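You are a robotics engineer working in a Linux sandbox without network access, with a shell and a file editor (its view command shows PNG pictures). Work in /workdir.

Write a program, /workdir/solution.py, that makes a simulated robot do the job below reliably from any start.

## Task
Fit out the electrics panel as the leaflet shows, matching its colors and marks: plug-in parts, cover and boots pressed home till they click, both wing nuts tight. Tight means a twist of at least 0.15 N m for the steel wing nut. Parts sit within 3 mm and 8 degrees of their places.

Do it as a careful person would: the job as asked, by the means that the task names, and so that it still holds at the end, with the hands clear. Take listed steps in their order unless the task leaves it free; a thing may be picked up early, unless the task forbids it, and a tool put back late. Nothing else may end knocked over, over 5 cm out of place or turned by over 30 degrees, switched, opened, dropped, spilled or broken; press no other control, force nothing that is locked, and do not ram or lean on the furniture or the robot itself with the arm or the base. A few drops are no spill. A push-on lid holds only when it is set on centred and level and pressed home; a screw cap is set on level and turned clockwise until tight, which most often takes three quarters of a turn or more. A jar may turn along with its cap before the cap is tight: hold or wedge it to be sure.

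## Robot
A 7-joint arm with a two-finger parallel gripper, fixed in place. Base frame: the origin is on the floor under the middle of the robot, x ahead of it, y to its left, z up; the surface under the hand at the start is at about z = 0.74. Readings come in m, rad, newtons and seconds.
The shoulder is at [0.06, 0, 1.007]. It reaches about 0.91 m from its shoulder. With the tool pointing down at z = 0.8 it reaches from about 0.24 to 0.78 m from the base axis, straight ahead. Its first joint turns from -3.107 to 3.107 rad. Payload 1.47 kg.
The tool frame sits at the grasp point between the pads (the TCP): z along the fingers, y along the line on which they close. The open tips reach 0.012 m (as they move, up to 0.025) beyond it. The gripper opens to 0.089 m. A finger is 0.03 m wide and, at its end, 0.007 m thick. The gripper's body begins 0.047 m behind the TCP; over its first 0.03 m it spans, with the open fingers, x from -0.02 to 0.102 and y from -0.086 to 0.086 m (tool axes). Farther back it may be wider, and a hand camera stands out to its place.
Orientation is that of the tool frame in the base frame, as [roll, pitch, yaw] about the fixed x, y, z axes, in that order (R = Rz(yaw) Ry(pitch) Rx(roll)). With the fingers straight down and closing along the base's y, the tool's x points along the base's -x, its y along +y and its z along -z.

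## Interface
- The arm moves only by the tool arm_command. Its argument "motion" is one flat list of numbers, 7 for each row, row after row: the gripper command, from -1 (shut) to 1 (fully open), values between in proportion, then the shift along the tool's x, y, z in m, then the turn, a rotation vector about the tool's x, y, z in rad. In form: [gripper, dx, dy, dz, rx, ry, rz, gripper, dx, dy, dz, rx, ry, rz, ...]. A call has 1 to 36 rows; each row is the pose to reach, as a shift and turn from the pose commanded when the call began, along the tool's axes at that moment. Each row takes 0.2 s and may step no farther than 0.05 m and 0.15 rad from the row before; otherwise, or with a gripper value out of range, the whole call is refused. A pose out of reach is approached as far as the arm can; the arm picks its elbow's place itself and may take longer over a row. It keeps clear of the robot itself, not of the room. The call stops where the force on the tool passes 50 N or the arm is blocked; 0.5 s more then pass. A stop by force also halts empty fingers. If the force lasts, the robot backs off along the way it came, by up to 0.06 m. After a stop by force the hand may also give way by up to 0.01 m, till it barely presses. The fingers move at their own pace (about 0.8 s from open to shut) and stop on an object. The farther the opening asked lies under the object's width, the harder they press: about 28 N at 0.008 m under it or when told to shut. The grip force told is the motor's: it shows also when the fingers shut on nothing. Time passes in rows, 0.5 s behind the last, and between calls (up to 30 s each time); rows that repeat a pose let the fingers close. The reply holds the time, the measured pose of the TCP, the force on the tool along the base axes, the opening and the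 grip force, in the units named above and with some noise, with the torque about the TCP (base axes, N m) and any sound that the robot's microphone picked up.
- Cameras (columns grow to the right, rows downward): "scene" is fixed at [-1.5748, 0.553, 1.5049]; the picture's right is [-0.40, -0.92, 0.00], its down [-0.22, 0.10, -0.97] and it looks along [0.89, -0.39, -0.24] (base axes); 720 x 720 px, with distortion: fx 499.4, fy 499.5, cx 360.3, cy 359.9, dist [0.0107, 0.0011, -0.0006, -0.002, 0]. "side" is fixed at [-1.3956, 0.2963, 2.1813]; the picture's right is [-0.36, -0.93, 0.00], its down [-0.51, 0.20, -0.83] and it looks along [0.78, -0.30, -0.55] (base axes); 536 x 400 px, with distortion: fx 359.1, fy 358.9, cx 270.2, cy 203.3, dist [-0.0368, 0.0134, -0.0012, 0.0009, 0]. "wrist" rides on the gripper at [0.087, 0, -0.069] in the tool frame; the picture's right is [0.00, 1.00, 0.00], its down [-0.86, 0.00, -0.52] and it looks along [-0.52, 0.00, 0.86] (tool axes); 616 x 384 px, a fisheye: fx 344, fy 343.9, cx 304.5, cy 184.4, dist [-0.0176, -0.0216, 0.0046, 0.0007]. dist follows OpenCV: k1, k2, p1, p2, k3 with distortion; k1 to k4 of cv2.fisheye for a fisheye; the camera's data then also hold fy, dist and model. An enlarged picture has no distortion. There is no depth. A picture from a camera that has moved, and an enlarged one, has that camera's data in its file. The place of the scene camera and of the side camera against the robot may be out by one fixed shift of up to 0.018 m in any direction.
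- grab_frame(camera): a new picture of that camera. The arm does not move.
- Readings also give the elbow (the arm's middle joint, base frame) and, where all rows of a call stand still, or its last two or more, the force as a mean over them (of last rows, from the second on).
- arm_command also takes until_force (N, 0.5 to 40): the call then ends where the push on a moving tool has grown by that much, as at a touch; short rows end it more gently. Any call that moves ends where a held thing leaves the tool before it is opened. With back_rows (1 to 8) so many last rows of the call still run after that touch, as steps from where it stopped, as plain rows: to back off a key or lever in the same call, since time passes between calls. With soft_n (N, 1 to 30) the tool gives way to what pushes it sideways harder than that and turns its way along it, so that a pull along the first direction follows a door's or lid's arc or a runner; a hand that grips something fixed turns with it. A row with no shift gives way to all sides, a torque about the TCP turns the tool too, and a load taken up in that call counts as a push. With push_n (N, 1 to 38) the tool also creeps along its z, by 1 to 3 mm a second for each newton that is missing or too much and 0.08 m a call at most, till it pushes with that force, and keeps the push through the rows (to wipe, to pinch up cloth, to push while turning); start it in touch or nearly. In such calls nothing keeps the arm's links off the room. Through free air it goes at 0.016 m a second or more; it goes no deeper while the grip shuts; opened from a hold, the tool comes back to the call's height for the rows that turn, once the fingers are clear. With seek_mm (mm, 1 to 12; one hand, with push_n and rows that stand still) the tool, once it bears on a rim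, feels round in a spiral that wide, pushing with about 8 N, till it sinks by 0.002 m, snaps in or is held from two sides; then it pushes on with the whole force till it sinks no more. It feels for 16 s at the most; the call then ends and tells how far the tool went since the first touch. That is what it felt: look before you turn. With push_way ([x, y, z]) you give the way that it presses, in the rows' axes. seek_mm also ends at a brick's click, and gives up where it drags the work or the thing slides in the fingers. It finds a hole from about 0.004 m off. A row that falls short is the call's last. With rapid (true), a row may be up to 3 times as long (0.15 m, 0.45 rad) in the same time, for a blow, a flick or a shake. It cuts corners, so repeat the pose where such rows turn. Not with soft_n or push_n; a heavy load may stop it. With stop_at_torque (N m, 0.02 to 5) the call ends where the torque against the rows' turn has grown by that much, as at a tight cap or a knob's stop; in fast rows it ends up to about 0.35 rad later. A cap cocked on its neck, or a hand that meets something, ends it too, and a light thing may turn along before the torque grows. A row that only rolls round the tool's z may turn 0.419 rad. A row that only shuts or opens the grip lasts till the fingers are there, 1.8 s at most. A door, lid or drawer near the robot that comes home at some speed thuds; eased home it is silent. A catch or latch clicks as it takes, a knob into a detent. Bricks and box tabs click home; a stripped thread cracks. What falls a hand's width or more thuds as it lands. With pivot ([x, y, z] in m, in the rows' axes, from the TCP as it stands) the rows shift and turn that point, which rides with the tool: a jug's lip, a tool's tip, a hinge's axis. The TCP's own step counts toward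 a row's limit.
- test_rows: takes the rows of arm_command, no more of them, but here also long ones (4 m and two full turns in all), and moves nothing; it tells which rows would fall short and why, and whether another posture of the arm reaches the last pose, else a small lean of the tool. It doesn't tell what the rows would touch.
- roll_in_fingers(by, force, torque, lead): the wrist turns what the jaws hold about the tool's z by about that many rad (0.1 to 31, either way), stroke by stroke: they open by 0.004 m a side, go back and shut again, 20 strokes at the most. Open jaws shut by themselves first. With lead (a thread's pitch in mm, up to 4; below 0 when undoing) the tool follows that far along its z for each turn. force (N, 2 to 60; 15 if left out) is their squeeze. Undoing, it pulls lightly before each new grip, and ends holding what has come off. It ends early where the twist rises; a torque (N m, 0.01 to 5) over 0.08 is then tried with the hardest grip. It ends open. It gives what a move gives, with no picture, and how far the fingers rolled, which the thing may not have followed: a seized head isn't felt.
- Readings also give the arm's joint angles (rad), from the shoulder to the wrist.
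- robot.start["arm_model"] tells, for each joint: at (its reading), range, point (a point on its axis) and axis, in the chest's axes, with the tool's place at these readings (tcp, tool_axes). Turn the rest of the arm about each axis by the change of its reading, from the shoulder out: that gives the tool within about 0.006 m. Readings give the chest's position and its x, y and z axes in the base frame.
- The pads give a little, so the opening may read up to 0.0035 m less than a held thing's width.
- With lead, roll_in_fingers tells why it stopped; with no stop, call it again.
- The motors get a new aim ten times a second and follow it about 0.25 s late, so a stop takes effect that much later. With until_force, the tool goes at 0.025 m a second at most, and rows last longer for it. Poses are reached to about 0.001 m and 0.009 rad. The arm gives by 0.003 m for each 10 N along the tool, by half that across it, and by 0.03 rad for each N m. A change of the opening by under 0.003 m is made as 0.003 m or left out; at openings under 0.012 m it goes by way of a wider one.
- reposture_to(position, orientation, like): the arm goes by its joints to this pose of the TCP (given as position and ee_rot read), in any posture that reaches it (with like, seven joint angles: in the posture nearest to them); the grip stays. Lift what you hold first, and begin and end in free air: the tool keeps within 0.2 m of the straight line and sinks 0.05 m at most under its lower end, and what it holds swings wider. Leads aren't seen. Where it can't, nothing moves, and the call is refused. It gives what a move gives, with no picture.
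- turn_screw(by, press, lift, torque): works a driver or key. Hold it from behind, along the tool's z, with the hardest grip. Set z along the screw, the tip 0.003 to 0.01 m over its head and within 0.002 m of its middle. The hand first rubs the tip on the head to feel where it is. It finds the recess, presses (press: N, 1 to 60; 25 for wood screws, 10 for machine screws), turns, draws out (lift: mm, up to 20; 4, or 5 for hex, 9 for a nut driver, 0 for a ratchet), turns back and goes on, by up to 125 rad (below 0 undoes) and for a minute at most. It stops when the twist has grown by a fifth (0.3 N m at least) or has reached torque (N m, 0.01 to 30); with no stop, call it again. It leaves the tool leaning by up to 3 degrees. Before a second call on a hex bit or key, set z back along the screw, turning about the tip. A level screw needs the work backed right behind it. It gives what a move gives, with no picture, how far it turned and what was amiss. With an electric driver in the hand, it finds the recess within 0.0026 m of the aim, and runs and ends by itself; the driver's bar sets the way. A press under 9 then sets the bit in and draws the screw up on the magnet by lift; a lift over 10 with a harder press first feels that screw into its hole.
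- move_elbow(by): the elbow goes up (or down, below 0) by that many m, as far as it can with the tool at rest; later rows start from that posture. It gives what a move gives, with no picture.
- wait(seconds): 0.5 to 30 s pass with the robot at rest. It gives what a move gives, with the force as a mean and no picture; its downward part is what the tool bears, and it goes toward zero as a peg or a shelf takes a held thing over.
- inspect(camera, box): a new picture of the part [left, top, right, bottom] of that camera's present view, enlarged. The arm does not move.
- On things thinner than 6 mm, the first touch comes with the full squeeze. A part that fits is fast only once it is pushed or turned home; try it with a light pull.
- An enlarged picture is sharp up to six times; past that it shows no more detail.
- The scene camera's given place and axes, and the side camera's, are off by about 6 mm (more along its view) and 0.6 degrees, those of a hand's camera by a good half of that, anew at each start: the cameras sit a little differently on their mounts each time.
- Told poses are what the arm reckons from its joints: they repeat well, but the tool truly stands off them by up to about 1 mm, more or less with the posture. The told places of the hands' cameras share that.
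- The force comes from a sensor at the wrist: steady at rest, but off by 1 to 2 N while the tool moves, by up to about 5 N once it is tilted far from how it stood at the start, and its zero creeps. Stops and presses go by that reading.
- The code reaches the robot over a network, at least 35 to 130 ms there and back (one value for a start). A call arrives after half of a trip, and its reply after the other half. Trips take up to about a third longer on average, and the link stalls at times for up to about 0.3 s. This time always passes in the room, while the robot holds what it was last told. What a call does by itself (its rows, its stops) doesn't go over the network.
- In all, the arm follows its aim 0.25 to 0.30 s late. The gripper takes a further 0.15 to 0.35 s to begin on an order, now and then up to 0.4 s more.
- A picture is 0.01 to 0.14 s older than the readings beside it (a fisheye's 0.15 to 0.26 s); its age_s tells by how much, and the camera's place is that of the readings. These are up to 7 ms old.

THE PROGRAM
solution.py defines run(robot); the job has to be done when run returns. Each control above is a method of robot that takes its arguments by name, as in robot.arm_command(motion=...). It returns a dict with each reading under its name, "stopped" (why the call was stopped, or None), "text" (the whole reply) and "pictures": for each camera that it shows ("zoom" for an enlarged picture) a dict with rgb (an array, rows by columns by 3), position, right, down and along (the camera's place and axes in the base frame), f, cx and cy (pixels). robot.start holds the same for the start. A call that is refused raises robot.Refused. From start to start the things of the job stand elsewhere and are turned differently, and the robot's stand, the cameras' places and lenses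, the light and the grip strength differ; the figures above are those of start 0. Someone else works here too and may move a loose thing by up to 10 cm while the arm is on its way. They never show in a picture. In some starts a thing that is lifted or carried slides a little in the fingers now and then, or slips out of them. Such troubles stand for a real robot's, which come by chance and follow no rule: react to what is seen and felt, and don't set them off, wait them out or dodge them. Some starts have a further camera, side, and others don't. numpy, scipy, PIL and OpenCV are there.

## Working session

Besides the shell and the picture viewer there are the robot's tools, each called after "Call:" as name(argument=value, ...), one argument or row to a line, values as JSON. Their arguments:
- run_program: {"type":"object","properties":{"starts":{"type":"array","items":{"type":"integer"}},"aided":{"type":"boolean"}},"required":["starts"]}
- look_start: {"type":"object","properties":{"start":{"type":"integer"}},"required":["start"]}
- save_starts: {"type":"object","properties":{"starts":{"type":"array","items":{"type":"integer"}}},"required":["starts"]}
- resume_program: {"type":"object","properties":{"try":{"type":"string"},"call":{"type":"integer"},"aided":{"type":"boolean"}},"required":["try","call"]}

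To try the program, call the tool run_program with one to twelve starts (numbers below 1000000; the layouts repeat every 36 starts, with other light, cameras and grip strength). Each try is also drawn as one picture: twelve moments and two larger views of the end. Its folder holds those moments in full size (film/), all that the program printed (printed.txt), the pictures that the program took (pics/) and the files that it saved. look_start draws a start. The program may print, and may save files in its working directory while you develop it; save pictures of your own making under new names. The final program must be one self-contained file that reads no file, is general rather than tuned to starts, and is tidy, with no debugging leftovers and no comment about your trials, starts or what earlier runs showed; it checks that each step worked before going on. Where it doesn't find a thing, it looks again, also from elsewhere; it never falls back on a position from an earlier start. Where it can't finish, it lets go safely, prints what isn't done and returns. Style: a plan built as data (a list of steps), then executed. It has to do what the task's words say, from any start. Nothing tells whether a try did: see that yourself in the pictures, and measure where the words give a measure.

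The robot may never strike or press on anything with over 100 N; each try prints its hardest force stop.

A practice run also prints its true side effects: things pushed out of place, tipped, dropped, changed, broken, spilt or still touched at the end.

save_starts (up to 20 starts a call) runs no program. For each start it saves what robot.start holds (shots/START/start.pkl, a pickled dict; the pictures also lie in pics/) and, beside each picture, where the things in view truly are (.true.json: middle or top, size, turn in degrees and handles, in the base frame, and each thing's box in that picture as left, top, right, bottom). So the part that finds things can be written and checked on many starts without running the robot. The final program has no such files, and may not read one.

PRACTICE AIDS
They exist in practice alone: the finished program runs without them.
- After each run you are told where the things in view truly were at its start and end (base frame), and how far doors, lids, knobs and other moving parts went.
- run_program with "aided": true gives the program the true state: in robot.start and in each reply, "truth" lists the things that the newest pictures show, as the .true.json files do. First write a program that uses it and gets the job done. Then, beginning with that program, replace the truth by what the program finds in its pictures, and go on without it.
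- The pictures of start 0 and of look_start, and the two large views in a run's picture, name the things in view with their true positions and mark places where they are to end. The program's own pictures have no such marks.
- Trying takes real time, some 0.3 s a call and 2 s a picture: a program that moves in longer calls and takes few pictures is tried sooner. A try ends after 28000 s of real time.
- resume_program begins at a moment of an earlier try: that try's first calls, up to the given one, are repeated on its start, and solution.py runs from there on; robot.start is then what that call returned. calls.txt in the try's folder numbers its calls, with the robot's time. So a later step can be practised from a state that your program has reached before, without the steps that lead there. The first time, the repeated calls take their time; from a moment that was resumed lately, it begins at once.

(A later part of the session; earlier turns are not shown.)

```bash
cd /workdir; for d in runs/055*; do echo "## $d"; grep -E '^(TRIAL|SEEK|CLICKED|NUT|TROUBLE|.*Error)|TROUBLE' $d/log.txt | sed -E 's/ +/ /g; s/\[ /[/g' | cut -c1-260; done
```

```text
## runs/055_start121
TRIAL 0 8.2 p[0.4 -0.6 8.2] r[0.1 -0.1 0.2] cam [-0. -85.]
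SEEK p[0.2 -0.6 1. ] r[0.2 0.3 0.5] [-8. 1.1 8.6] 33.9 None []
TRIAL 1 2.3 p[-0.1 0.2 2.3] r[0. -0.1 0.1] cam [-1. -84.]
TRIAL 2 8.8 p[0.6 0.3 8.8] r[0.1 -0.1 -0. ] cam [-0. -85.]
SEEK p[-0.3 -1.3 2.1] r[0.1 -0.2 0.1] [0.2 -0.4 0.4] 33.9 stopped in row 2: it sank and bears again, or is held from two sides; the commanded pose is now the measured one ['stopped in row 2: it sank and bears again, or is held from two sides; the commanded pos
TRIAL 3 2.4 p[0. -0.7 2.4] r[-0. -0.1 0.1] cam [-1. -85.]
TRIAL 4 8.0 p[0.5 0.7 8. ] r[-0.2 0.2 0.1] cam [-0. -84.]
SEEK p[0.6 -0.5 2. ] r[1. 0.1 0.1] [-0.1 -0.7 1. ] 33.9 stopped in row 2: it sank and bears again, or is held from two sides; the commanded pose is now the measured one ['stopped in row 2: it sank and bears again, or is held from two sides; the commanded pose 
TRIAL 5 2.4 p[-0.3 -0.3 2.4] r[0. 0.1 -0. ] cam [-1. -85.]
TRIAL 6 1.9 p[0.1 -0.6 1.9] r[0.1 0.1 -0.4] cam [-1. -85.]
NUT lies p[-142.1 428.2 7.3] r[90.1 -15.5 15.2]
NUT FETCHED
NUT lies p[-84. -388.6 5.9] r[89.9 14.8 166.4]
NUT FETCHED
NUT lies p[-140.6 170.2 6.8] r[90.1 13.6 15.2]
NUT FETCHED
## runs/055_start138
TRIAL 0 8.8 p[-0.7 -0.5 8.8] r[-0.1 -0.1 -0. ] cam [-2. -32.]
SEEK p[0.7 -1.4 1.9] r[0.2 0. -0.3] [-0.2 -0.8 1.3] 34.0 stopped in row 2: it sank and bears again, or is held from two sides; the commanded pose is now the measured one ['stopped in row 2: it sank and bears again, or is held from two sides; the commanded pose
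TRIAL 1 8.5 p[0.4 -0.1 8.5] r[-0.1 -0. -0.1] cam [1. 87.]
SEEK p[-0. -0.1 1.5] r[0.2 -0.2 0.4] [-2.5 3.7 9.4] 34.0 None []
TRIAL 2 9.0 p[1.3 -0.1 9. ] r[0. 0.2 0.1] cam [1. -83.]
SEEK p[-0.4 -0.3 2.2] r[-0.3 -0.3 -0.4] [-0.3 0.3 0.8] 34.0 stopped in row 2: it sank and bears again, or is held from two sides; the commanded pose is now the measured one ['stopped in row 2: it sank and bears again, or is held from two sides; the commanded p
TRIAL 3 2.0 p[0. -0.4 2. ] r[-0.1 0. 0.2] cam [-1. -83.]
TRIAL 4 8.7 p[0.2 -0.7 8.7] r[0.1 0.2 0. ] cam [-1. -84.]
SEEK p[-0.8 1.2 2.5] r[-2.6 0. -0.4] [-0.2 0.6 -0.3] 34.0 stopped in row 2: it sank and bears again, or is held from two sides; the commanded pose is now the measured one ['stopped in row 2: it sank and bears again, or is held from two sides; the commanded pos
TRIAL 5 8.3 p[0.4 -0.1 8.3] r[-0.1 0.1 -0.1] cam [-2. -82.]
SEEK p[-0.2 -0.3 1.1] r[-0.5 0. -1.1] [2.4 -1.7 9.7] 34.3 None []
TRIAL 6 1.6 p[0.2 0.3 1.6] r[0.2 0. 0.3] cam [-1. -83.]
TROUBLE al = thing.pose @ move.hold
ValueError: matmul: Input operand 1 does not have enough dimensions (has 0, gufunc core with signature (n?,k),(k,m?)->(n?,m?) requires 1)
TROUBLE al = thing.pose @ move.hold
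ValueError: matmul: Input operand 1 does not have enough dimensions (has 0, gufunc core with signature (n?,k),(k,m?)->(n?,m?) requires 1)
TROUBLE al = thing.pose @ move.hold
ValueError: matmul: Input operand 1 does not have enough dimensions (has 0, gufunc core with signature (n?,k),(k,m?)->(n?,m?) requires 1)
## runs/055_start145
bring TROUBLE the arm fell short (the held thing left the tool; the commanded pose is now the measured one)
TRIAL 0 2.6 p[-0.1 -0.4 2.6] r[0.1 0.1 -0.2] cam [1. 88.]
TRIAL 1 11.9 p[1.1 0. 11.9] r[0.2 0.1 0. ] cam [3. 87.]
SEEK p[-0.3 -0.6 4.7] r[-0.2 -0.3 0.3] [0.6 -0.2 1.3] 33.8 stopped in row 2: it sank and bears again, or is held from two sides; the commanded pose is now the measured one ['stopped in row 2: it sank and bears again, or is held from two sides; the commanded po
TRIAL 2 2.6 p[0. 0.1 2.6] r[0. 0. 0.2] cam [1. 87.]
TRIAL 3 2.5 p[0.2 -0.4 2.5] r[0.2 -0. -0.1] cam [1. 86.]
TRIAL 4 11.7 p[0.9 0.2 11.7] r[0.1 -0.1 -0. ] cam [2. 88.]
SEEK p[-0.5 -0.1 4.8] r[0.1 -0.3 0.2] [0.1 -0.3 0.5] 33.8 stopped in row 2: it sank and bears again, or is held from two sides; the commanded pose is now the measured one ['stopped in row 2: it sank and bears again, or is held from two sides; the commanded pos
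TRIAL 5 8.8 p[1.3 0.1 8.8] r[0.2 0.1 -0.2] cam [3. 88.]
SEEK p[-0.2 0.2 2.2] r[0.1 -0.2 0.6] [0.1 -0.3 1.1] 33.8 stopped in row 2: it sank and bears again, or is held from two sides; the commanded pose is now the measured one ['stopped in row 2: it sank and bears again, or is held from two sides; the commanded pose
TRIAL 6 2.2 p[0.4 -0. 2.2] r[0.1 0. 0.1] cam [1. 87.]
bring TROUBLE the arm fell short (None)
TROUBLE self.confirm(goal)
NUT lies p[-23.9 252. 7.3] r[89.9 14.9 149.7]
take TROUBLE the wing nut is not in the fingers
TROUBLE n take
TROUBLE al = thing.pose @ move.hold
ValueError: matmul: Input operand 1 does not have enough dimensions (has 0, gufunc core with signature (n?,k),(k,m?)->(n?,m?) requires 1)
## runs/055_start146
TRIAL 0 8.6 p[-0.6 0.7 8.6] r[-0.1 0. 0.1] cam [-5. -85.]
SEEK p[0.1 0.5 0.8] r[0.1 0.1 2.5] [-0.4 2.1 7.4] 34.7 None []
TRIAL 1 1.7 p[-0.1 0.2 1.7] r[0. -0.1 -0. ] cam [-5. -86.]
TRIAL 2 7.3 p[-0.5 -0.3 7.3] r[0.4 -0.1 -0.1] cam [-5. -87.]
SEEK p[-0. 1.6 0.1] r[0.6 -0.3 1.7] [-1.8 -4.2 11.6] 34.4 None []
TRIAL 3 1.6 p[-0.1 0.1 1.6] r[0. 0. -0.1] cam [-4. -86.]
TRIAL 4 1.9 p[0.1 0.1 1.9] r[-0.1 -0. -0.3] cam [-5. -87.]
TRIAL 5 1.9 p[0.1 0.4 1.9] r[0. 0. -0.3] cam [-5. -85.]
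TRIAL 6 1.9 p[-0.2 -0.1 1.9] r[-0.1 0.1 -0.3] cam [-5. -85.]
NUT lies p[-51.6 -300.8 6. ] r[90. -15.2 -104.6]
NUT FETCHED
NUT lies p[-35.8 333.5 7.1] r[89.9 15.4 -137.9]
NUT FETCHED
TROUBLE al = thing.pose @ move.hold
ValueError: matmul: Input operand 1 does not have enough dimensions (has 0, gufunc core with signature (n?,k),(k,m?)->(n?,m?) requires 1)
## runs/055_start211
TRIAL 0 2.0 p[0.4 0.2 2. ] r[-0. -0.1 0.2] cam [0. 86.]
TRIAL 1 8.7 p[0.8 0.7 8.7] r[0.1 -0.1 0.3] cam [0. 86.]
SEEK p[0.3 1.1 1.9] r[0. -0.2 0.1] [-0.1 0.3 0.6] 34.1 stopped in row 2: it sank and bears again, or is held from two sides; the commanded pose is now the measured one ['stopped in row 2: it sank and bears again, or is held from two sides; the commanded pose i
TRIAL 2 9.2 p[1. -1.2 9.2] r[-0. -0.2 -0. ] cam [1. 85.]
SEEK p[0.4 0.4 1.8] r[-0.6 -0.3 0.4] [-0.3 0.4 1. ] 34.1 stopped in row 2: it sank and bears again, or is held from two sides; the commanded pose is now the measured one ['stopped in row 2: it sank and bears again, or is held from two sides; the commanded pose
TRIAL 3 8.8 p[0.9 -0.7 8.8] r[0.1 -0. 0.1] cam [0. 85.]
SEEK p[0.4 1.4 3. ] r[0.5 -0.1 0.7] [-0.4 0.4 2.2] 34.1 stopped in row 2: it sank and bears again, or is held from two sides; the commanded pose is now the measured one ['stopped in row 2: it sank and bears again, or is held from two sides; the commanded pose 
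TRIAL 4 2.2 p[0.2 0.7 2.2] r[0.1 -0. -0. ] cam [0. 87.]
TRIAL 5 8.9 p[0.8 0.4 9. ] r[0.1 -0.1 0.2] cam [1. 86.]
SEEK p[0.1 1. 1.7] r[-0.2 -0.2 -0.1] [-0.2 0.6 1.1] 34.1 stopped in row 2: it sank and bears again, or is held from two sides; the commanded pose is now the measured one ['stopped in row 2: it sank and bears again, or is held from two sides; the commanded pose
TRIAL 6 8.1 p[0.7 -0.3 8.1] r[0.5 -0.1 0. ] cam [1. 84.]
SEEK p[0.5 0.8 3.3] r[1.7 -0.5 -0.5] [-0.1 0.4 1.4] 34.1 stopped in row 2: it sank and bears again, or is held from two sides; the commanded pose is now the measured one ['stopped in row 2: it sank and bears again, or is held from two sides; the commanded pose
NUT lies p[-149.7 339.8 7.1] r[89.9 -15.4 90.7]
NUT FETCHED
NUT lies p[-66.5 212.8 6.9] r[-89.8 -15. -30.3]
NUT FETCHED
NUT lies p[53.8 -346.7 5.8] r[89.8 14.8 149.7]
NUT FETCHED
## runs/055_start215
TRIAL 0 13.1 p[0.2 -0.3 13.1] r[-0. -0.1 0.2] cam [-4. 84.]
SEEK p[0.5 1.1 6.1] r[-1.4 -0.4 -0.1] [0.3 -0.5 0.3] 34.1 stopped in row 2: it sank and bears again, or is held from two sides; the commanded pose is now the measured one ['stopped in row 2: it sank and bears again, or is held from two sides; the commanded pos
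TRIAL 1 8.1 p[0.7 -0.3 8.1] r[0.3 -0.2 0. ] cam [-3. 84.]
SEEK p[0.3 0.8 2. ] r[-1.1 -0.1 -0.4] [-0.5 -0.6 1.2] 34.1 stopped in row 2: it sank and bears again, or is held from two sides; the commanded pose is now the measured one ['stopped in row 2: it sank and bears again, or is held from two sides; the commanded po
TRIAL 2 7.2 p[0.8 0.2 7.2] r[0.5 0. 0.3] cam [-2. 84.]
SEEK p[0.2 0.6 0.8] r[0.1 -0.5 0.2] [0.9 0.2 0. ] 34.1 stopped in row 2: it sank and bears again, or is held from two sides; the commanded pose is now the measured one ['stopped in row 2: it sank and bears again, or is held from two sides; the commanded pose i
CLICKED
NUT lies p[-136.4 232.2 6.9] r[89.9 -14.9 -149.1]
NUT FETCHED
NUT lies p[-22.9 -389.6 5.6] r[-89.8 10.7 -30.7]
NUT FETCHED
NUT lies p[142.1 -111.1 6.5] r[90.2 -15.1 -29.7]
NUT FETCHED
```

```bash
cd /workdir; ls; wc -l src/*
```

```text
a.txt
a1.txt
a2.txt
build.py
c1.pkl
c2.pkl
cal1.pkl
dev.py
e.py
e1.py
ed.py
ev.sh
lay
lg.sh
lib0.py
m.png
m2.png
mk.py
mon.sh
mont.py
p.out
pics
runs
shots
solution.py
src
src_bak10
src_bak11
src_bak5
src_bak6
src_bak7
src_bak8
src_bak9
start0
sum.sh
sv.py
t1.py
t10.py
t11.py
t12.py
t13.py
t14.py
t15.py
t16.py
t17.py
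t18.py
t19.py
t2.py
t20.py
t21.py
t22.py
t23.py
t24.py
t25.py
t26.py
t27.py
t28.py
t29.py
t3.py
t30.py
t31.py
t32.py
t33.py
t34.py
t35.py
t36.py
t37.py
t4.py
t40.py
t41.py
t42.py
t43.py
t44.py
t45.py
t46.py
t47.py
t48.py
t49.py
t5.py
t50.py
t51.py
t52.py
t53.py
t54.py
t55.py
t56.py
t57.py
t58.py
t59.py
t6.py
t60.py
t61.py
t62.py
t63.py
t64.py
t65.py
t66.py
t67.py
t68.py
t69.py
t7.py
t70.py
t71.py
t72.py
t73.py
t74.py
t75.py
t76.py
t77.py
t78.py
t79.py
t8.py
t9.py
tr.py
tri.py
x1.py
x2.py
x3.py
xa.py
xr.py
   257 src/10_geom.py
   155 src/20_models.py
   153 src/25_kinds.py
   221 src/30_vision.py
   147 src/35_search.py
   263 src/40_arm.py
   344 src/50_bench.py
   244 src/55_planner.py
   226 src/60_hands.py
    85 src/65_wrench.py
   160 src/70_plan.py
    20 src/80_run.py
  2275 total
```

```bash
cd /workdir; cat src/60_hands.py
```

```text
# ---------------------------------------------------------------- handling

MOST_PUSH = 45.0
PROBES = [(0, 0), (1.3, 0), (-1.3, 0), (0, 1.3), (0, -1.3), (2.4, 0.8), (-2.4, -0.8), (2.4, -0.8), (-2.4, 0.8)]


class Hands:
    """Takes parts, puts them down and presses them home."""

    def __init__(self, bench, planner):
        self.bench, self.planner, self.arm = bench, planner, bench.arm
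        self.load = self.seating = self.width = self.posture = None

    def take(self, thing, move):
        """Grips a part and lifts it."""
        arm, bench = self.arm, self.bench
        goal = thing.pose @ move.hold
        up = way_up(goal)
        arm.grip(move.width + 2 * PLAY)
        arm.travel(shift(HOVER * up) @ goal, bench.obstacles())
        view, others = bench.view(thing.middle(), thing.shape.radius + 6), bench.others(thing)
        poses = [fit(thing.shape, T, [view], (2, 2, 0.05, 0.2, 0.2, 3), (3, 2, 1, 0.6, 0.4), others)
                 for T in (thing.pose, align(thing.kind, thing.pose, view, 5, others))]
        merit, pose = ranked((rating(thing.kind, T, [view], others), T) for T in poses)[0]
        if merit < 0.7 * GLIMPSE:
            thing.lose()
            raise Trouble(f'the {thing.name} is not where it was')
        thing.pose, goal = pose, pose @ move.hold
        arm.line(shift((HOVER - 8) * up) @ goal)
        if arm.touch(goal, 6, step=5) > 2.5:
            raise Trouble(f'something is in the way of the fingers at the {thing.name}')
        arm.grip(move.width - 10)
        self.load, self.width, self.posture = thing, move.width, arm.aim
        self.seating = self.centred(inverse(arm.pose) @ pose, move.hold)
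        thing.lose()
        thing.handled, thing.enough = True, LIKELY
        arm.line(shift(HOVER * up) @ arm.aim, step=12)
        self.feel()

    @staticmethod
    def centred(seating, hold):
        """A part's pose in the hand once the jaws have squared it up."""
        off = seating @ hold
        return shift(off[:3, 3] * (1, 0, 1)) @ spin(rotvec(off)[1] * Y) @ inverse(hold)

    def holding(self):
        return max(self.width - 4, 1.2) < self.arm.gap < self.width + 2

    def feel(self):
        if not self.holding():
            raise Trouble(f'the {self.load.name} is not in the fingers')

    def sight(self, view, others):
        """Measures the held part anew: it sits as it was gripped, unless the view clearly shows that it has slid."""
        arm, kind = self.arm, KINDS.get(f'squeezed {self.load.name}', self.load.kind)
        pose, jaws = arm.pose @ self.seating, arm.pose[:3, 1]
        middle = carry(pose, kind.shape.middle)
        for shape, T in others:
            if np.linalg.norm(carry(T, shape.middle) - middle) < shape.radius + 120:
                view.discount(shape, T, [(kind.shape, pose), *[other for other in others if other[1] is not T]])
        across = unit(cross(jaws, middle - view.eye))
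        downs = [-way_up(arm.pose), arm.pose[:3, :3] @ self.posture[:3, :3].T @ -way_up(self.posture)]
        guesses = [(1.4, across, 0, 0, (0.5, 0.3, 0.03, 0.4, 0.15, 0.4))]
        guesses += [(1.2, down, slide, 0, (2, 0.3, 0.2, 0.4, 0.5, 0.4)) for down in downs for slide in (2, 4, 6, 8)]
        guesses += [(1.0, way, slide, turn, (3, 0.3, 2, 0.4, 8, 0.4)) for turn in (-12, 0, 12)
                    for way, slide in [(downs[0], 5), *itertools.product([across], (-6, -3, 0, 3, 6))]]
        guesses = guesses[:1] if kind.elusive else guesses
        poses = [fit(kind.shape, shift(middle + slide * way) @ spin(turn * DEG * jaws) @ shift(-middle) @ pose, [view], slack,
                     (2.5, 1.6, 1, 0.6, 0.4, 0.3)[odds > 1:], others, frame(way, cross(way, jaws))[:3, :3])
                 for odds, way, slide, turn, slack in guesses]
        merits = np.array([odds * rating(kind, T, [view], others, 0.2) for (odds, *_), T in zip(guesses, poses)])
        if merits.max() > 0.15:
            self.seating = inverse(arm.pose) @ poses[merits.argmax()]

    def carry_to(self, target):
        self.arm.travel(target @ inverse(self.seating), self.bench.obstacles(), [moved(self.load.shape.cases, self.seating)])
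        self.feel()

    def bring(self, target, height, anchor):
        """Carries the part to above a pose, measures it and what it is to go on, and gives the pose as seen from there."""
        arm, bench, thing = self.arm, self.bench, self.load
        self.carry_to(raised(target, height))
        site = carry(target, thing.shape.middle)
        views = [bench.view([site + height * Z, site], thing.shape.radius + 4)]
        if self.width != thing.kind.firm:
            self.sight(views[0], bench.others())
        if anchor is None:
            return target
        views.append(bench.view(site, 70))
        others = bench.others(anchor) + [(thing.shape, arm.pose @ self.seating)]
        seen = fit(anchor.shape, anchor.pose, views, (1, 1, 0.08, 0.05, 0.05, 0.15), (2, 1.4, 1, 0.6, 0.4, 0.3), others)
        if rating(anchor.kind, seen, views, others) < 0.17 and not anchor.fixed:
            anchor.lose()
            raise Trouble(f'the {anchor.name} is not where it was')
        return seen @ inverse(anchor.pose) @ target

    def lower(self, target, start, end, force):
        """Lowers the part from one height above a pose toward another; tells at which height it met resistance."""
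        self.arm.line(raised(target, start) @ inverse(self.seating))
        height = end + self.arm.touch(raised(target, end) @ inverse(self.seating), force, 1.0 + force / 6)
        self.load.last = raised(target, min(height, start - 5))
        self.feel()
        return height

    def enter(self, seat, anchor, depth, inside, end, force, taken=lambda: True):
        """Leads the part into a seat that begins `depth` above home, feeling round till it is below `inside` and taken.

        Where the part has slid in the fingers, the way in shows by being clearly lower than the rim.
        """
        seen, self.arm.sounds = self.bring(seat, depth + 9, anchor), []
        camera = spin(heading(self.arm.camera()[:3, 3] - seen[:3, 3]) * Z)
        probes, felt = PROBES[:None if anchor.fixed else 5], {}
        while probes:
            probe = probes.pop(0)
            height = self.lower(shift(carry(camera, (*probe, 0))) @ seen, depth + 3, end, force)
            if height < inside and taken():
                return seen
            self.arm.line(raised(self.arm.aim, max(depth + 7 - height, 3)))
            felt[probe] = height
            best = min(felt, key=felt.get)
            if inside <= felt[best] < min(max(felt.values()) - 3, inside + 2):
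                inside, probes = felt[best] + 0.8, [best] + probes
        raise Trouble(f'the {self.load.name} does not go in')

    def release(self, play):
        arm, thing = self.arm, self.load
        thing.pose, thing.enough, self.load = arm.pose @ self.seating, GLIMPSE, None
        arm.grip(self.width + 2 * play)
        arm.line(shift(HOVER * way_up(arm.aim)) @ arm.aim, step=12)

    def lay(self, spot):
        """Puts the part down at a halt."""
        thing = self.load
        if spot.anchor is not None and spot.anchor.name == 'rack':
            self.enter(spot.pose, spot.anchor, 6.6, 3.5, -1.5, 3)
        else:
            self.lower(self.bring(spot.pose, 14, spot.anchor), 6, -2, 3)
        self.release(PLAY)
        thing.pose = spot.pose

    def drag(self, thing, move):
        """Slides a part along with a fingertip, bearing on it lightly if the tip has come down on its top."""
        arm = self.arm
        arm.grip(move.gap)
        arm.travel(raised(move.hand, HOVER), self.bench.obstacles())
        arm.line(raised(move.hand, 18))
        if arm.touch(move.hand, 3) > 1.5:
            arm.line(raised(arm.aim, -1.8))
        arm.touch(shift(move.way) @ arm.aim, 15, step=5)
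        thing.pose, thing.enough = shift(move.way) @ thing.pose, LIKELY
        arm.line(shift(-2 * unit(move.way)) @ arm.aim)
        arm.line(raised(arm.aim, HOVER), step=12)

    def relocate(self, thing, move):
        """Brings a part to a halt, and finds out how it has come to lie there."""
        if isinstance(move, Drag):
            self.drag(thing, move)
        else:
            self.take(thing, move)
            self.lay(move.spot)
        self.bench.locate(thing)

    def press(self, thing, seat, depth):
        """Presses on the top of a part with shut fingers; tells whether it clicked or lies at home."""
        arm, bench = self.arm, self.bench
        top, obstacles = carry(seat, thing.shape.hull[:, 2].max() * Z), bench.obstacles(thing)
        goals = [hand_pose(top + fingertip(2) * Z, heading(seat[:3, 0]) + k * np.pi / 2, lean * DEG)
                 for lean in (0, 10, -10) for k in range(4)]
        goal = next((T for T in goals if clearance(moved(hand_boxes(2), T), obstacles)[0] > 0.5
                     and arm.chain.reaches(raised(T, HOVER), T)), None)
        if goal is None:
            raise Trouble(f'there is no way to press the {thing.name}')
        arm.grip(0)
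        arm.travel(raised(goal, 24), bench.obstacles())
        arm.line(raised(goal, 16))
        proud = arm.touch(raised(goal, -3), 4) - 3
        if not -2 < proud < depth - 0.4:
            raise Trouble(f'the {thing.name} does not stand in its seat')
        clicked = arm.push(goal[2, 3] - 2.5, MOST_PUSH)
        arm.line(raised(goal, HOVER))
        return clicked or proud < 1

    def recover(self):
        """Gets the hand empty and clear of things."""
        arm, thing = self.arm, self.load
        arm.aim = arm.pose
        if thing is not None and thing.fixed:
            return self.release(RELEASE)
        if thing is not None:
            thing.haunts.insert(0, arm.pose[:3, 3])
        if arm.pose[2, 3] < self.bench.table() + 170:
            arm.line(shift(HOVER * way_up(arm.aim)) @ arm.aim, step=12)
        if thing is not None and arm.gripping():
            self.set_aside()
        self.load = None

    def set_aside(self):
        """Puts down whatever is in the fingers, where there is room."""
        arm, thing = self.arm, self.load
        for place in self.planner.clearings(thing):
            pose = spin(heading(place[:3, 0]) * Z) @ self.posture @ self.seating
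            hull = carry(pose, thing.shape.hull)
            target = shift(place[:3, 3] - np.r_[hull[:, :2].mean(0), hull[:, 2].min()]) @ pose
            hand = raised(target, 25) @ inverse(self.seating)
            if arm.chain.reaches(hand) and clearance(moved(hand_boxes(89), hand), self.bench.obstacles())[0] > 3:
                try:
                    arm.travel(hand, self.bench.obstacles(), [moved(thing.shape.cases, self.seating, 5.0)])
                except Trouble:
                    if arm.gripping():
                        continue
                break
        if not arm.gripping():
            return thing.haunts.insert(0, arm.pose[:3, 3])
        arm.touch(raised(arm.aim, self.bench.table() - arm.aim[2, 3]), 4, step=3)
        self.width = arm.gap
        self.release(PLAY)
        thing.enough = LIKELY
        thing.lose()

    def withdraw(self):
        """Leaves the hand empty and well above the work."""
        arm = self.arm
        self.recover()
        arm.line(arm.chain.above(arm.aim, self.bench.table() + 260, arm.joints)[0], step=30)
```

```bash
cd /workdir; cat src/70_plan.py src/80_run.py
```

```text
# ---------------------------------------------------------------- the job

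# Parts that lie on or against the panel are moved off it while it is still bare.
Clear = collections.namedtuple('Clear', 'parts')
# A part's seat is given in the frame of what it goes on. It meets that `depth` above home, has surely
# entered below `inside`, and is let go no higher than `proud`.
Fit = collections.namedtuple('Fit', 'part on seat depth inside proud finish')
# A nut is turned until it bears the torque, then undone by an angle.
Tighten = collections.namedtuple('Tighten', 'part on seat torque undo')

FAR_ROD, NEAR_ROD = (70, 95, 103), (-70, 95, 103)
SMALL_PARTS = ['red boot', 'black boot', *[f'{colour} fuse' for colour in FUSES]]
PLAN = [
    Clear([*SMALL_PARTS, 'wing nut']),
    Fit('ignition unit', 'panel', (58, -59, DECK), 8, 7.5, 3, 'press'),
    *[Fit('relay', 'panel', (-6, 11 - 45 * k, DECK), 11, 9, 4, 'press') for k in range(3)],
    Fit('flasher', 'panel', (-6, -124, DECK), 11, 9, 4, 'press'),
    *[Fit(f'{colour} fuse', 'panel', (-62, -12 - 19 * k, DECK), 6.6, 8, 0, 'push') for k, colour in enumerate(FUSES)],
    Fit('cover', 'panel', (-62, -59.5, 17), 21, 8.6, 1, 'press'),
    Fit('pad', 'panel', (0, 95, 6), 15.5, 10, 7, 'set'),
    Fit('battery', 'panel', (0, 95, 12), 9.5, 4, -1, 'set'),
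    Fit('bar', 'panel', (0, 95, 97), 14, 4, 0, 'set'),
    # One nut alone would tip the bar, so both are run down first and then tightened in turn.
    Fit('wing nut', 'panel', FAR_ROD, 10, 9, 0, 'screw'),
    Fit('wing nut', 'panel', NEAR_ROD, 10, 9, 0, 'screw'),
    Tighten('wing nut', 'panel', NEAR_ROD, 0.3, 1.5),
    *[Tighten('wing nut', 'panel', rod, 0.35, 0) for rod in (FAR_ROD, NEAR_ROD, FAR_ROD)],
    Fit('red boot', 'battery', (38, -18.8, 85), 8, 7.5, 0, 'press'),
    Fit('black boot', 'battery', (-38, -18.8, 85), 8, 7.5, 0, 'press'),
]
SEARCH_ORDER = [['pad', 'rack', 'battery'], ['bar', 'ignition unit'], ['cover', 'flasher'], ['cradle', *['relay'] * 3],
                SMALL_PARTS, ['wing nut'] * 2]
TRIES, HOPS = 8, 6


class Job:
    def __init__(self, robot):
        self.arm = Arm(robot)
        self.bench = Bench(self.arm)
        self.planner = Planner(self.bench)
        self.hands = Hands(self.bench, self.planner)
        self.wrench = Wrench(self.hands)
        self.mishaps = (Trouble, robot.Refused, ArithmeticError, LookupError, ValueError)

    def persist(self, action, *arguments, tries=TRIES):
        """Does something, beginning anew with an empty hand each time it goes wrong."""
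        for attempt in range(tries):
            self.planner.whim = min(0.5 * attempt, 2.0)
            try:
                return action(*arguments)
            except self.mishaps as mishap:
                print(f'trying again: {mishap}')
                self.hands.recover()
        raise Trouble(f'it went wrong {tries} times')

    def prepare(self):
        self.bench.find_panel()
        self.bench.calibrate()
        self.bench.survey(SEARCH_ORDER)

    def crowds(self, thing):
        """Whether a part lies on the panel, or so near that fitted parts would bar the way to it."""
        x, y, _ = carry(inverse(self.bench.panel.pose), thing.middle())
        return abs(x) < (135 if y > 30 else 112) and -163 < y < 180

    def clear(self, thing):
        self.bench.locate(thing)
        for _ in range(HOPS):
            if not self.crowds(thing):
                return
            self.hands.relocate(thing, self.planner.aside(thing))

    def seat(self, step):
        return self.bench.named(step.on).pose @ shift(step.seat)

    def height(self, thing, step):
        """How high a part stands in its seat, or infinity if it is not in it."""
        offset = inverse(self.seat(step)) @ thing.pose
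        turned = 0 if step.finish == 'screw' else min(np.linalg.norm(rotvec(T)) for T in thing.kind.twins(offset))
        square = np.hypot(*offset[:2, 3]) < 2.6 and offset[2, 2] > np.cos(8 * DEG) and turned < 9 * DEG
        return offset[2, 3] if square else np.inf

    def fetch(self, thing, step):
        """Gets a part into the hand, with a grip that serves to fit it; gives the seat that goes with this grip."""
        bench, planner, hands = self.bench, self.planner, self.hands
        for _ in range(HOPS):
            goals = planner.seats(thing, raised(self.seat(step), step.proud), bench.named(step.on))
            move = planner.next_move(thing, goals)
            if isinstance(move, Move) and move.spot in goals:
                hands.take(thing, move)
                return raised(move.spot.pose, -step.proud)
            hands.relocate(thing, move)
        raise Trouble(f'the {thing.name} does not come into the right grip')

    def insert(self, thing, step):
        """Leads a part into its seat and keeps hold of it; gives the seat as seen from there."""
        seat, way_in = self.fetch(thing, step), (self.bench.named(step.on), step.depth, step.inside, step.proud, 8)
        if step.finish != 'screw':
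            return self.hands.enter(seat, *way_in)
        seat = self.wrench.wound_back([seat @ spin(k * 15 * DEG * Z) for k in range(24)], inverse(self.hands.seating))
        return self.hands.enter(seat, *way_in, self.wrench.start)

    def resume(self, thing, step):
        """Goes on with a part that was found standing in its seat; gives that seat."""
        thing.enough = SURE
        if step.finish == 'screw':
            self.wrench.grasp(thing)
            if not self.wrench.start():
                raise Trouble('the wing nut does not take its thread')
        return self.seat(step)

    def fit(self, thing, step):
        bench, hands, arm = self.bench, self.hands, self.arm
        if thing.fixed:
            return
        if thing.name.endswith('fuse'):
            bench.locate(bench.named('rack'))
        bench.locate(thing)
        arm.sounds = []
        seated = self.height(thing, step) < (2.5 if step.finish == 'set' else min(step.inside, step.depth))
        seat = self.resume(thing, step) if seated and not thing.jammed else self.insert(thing, step)
        if step.finish == 'screw':
            thing.fixed = True
            self.wrench.run_down(seat, 1.3)
            return hands.release(RELEASE)
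        if hands.load and step.finish == 'push':
            arm.push(arm.pose[2, 3] - 3.5, MOST_PUSH)
        if hands.load:
            hands.release(RELEASE)
        thing.pose = seat
        if step.finish == 'set':
            home = bench.examine(thing) > SURE and abs(self.height(thing, step)) < 2.5
        else:
            home = arm.clicked() or hands.press(thing, seat, step.depth)
        thing.fixed, thing.jammed = home, not home
        if not home:
            raise Trouble(f'the {thing.name} is not home')

    def tighten(self, step):
        nut = min((thing for thing in self.bench.known() if thing.name == step.part),
                  key=lambda thing: apart(thing.pose, self.seat(step))[0])
        self.wrench.grasp(nut)
        self.wrench.tighten(step.torque)
        if step.undo:
            self.arm.twist(-step.undo, -PITCH * step.undo, 0.2, 2.0)
        self.hands.release(RELEASE)

    def do(self, step):
        if isinstance(step, Clear):
            for thing in self.bench.known():
                if thing.name in step.parts and self.crowds(thing):
                    with contextlib.suppress(Trouble):
                        self.persist(self.clear, thing, tries=3)
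            return
        if isinstance(step, Tighten):
            return self.persist(self.tighten, step)
        thing = next(thing for thing in self.bench.things if thing.name == step.part and not thing.fixed)
        self.persist(self.fit, thing, step)


def describe(step):
    if isinstance(step, Clear):
        return 'clear the panel'
    return f'{"tighten" if isinstance(step, Tighten) else "fit"} the {step.part}'


def run(robot):
    job, steps = Job(robot), list(PLAN)
    try:
        job.persist(job.prepare)
        while steps:
            job.do(steps[0])
            steps.pop(0)
    except job.mishaps as mishap:
        print(f'giving up: {mishap}')
    with contextlib.suppress(*job.mishaps):
        job.hands.withdraw()
    print(f'not done: {", ".join(map(describe, steps))}' if steps else 'the panel is fitted out')
```

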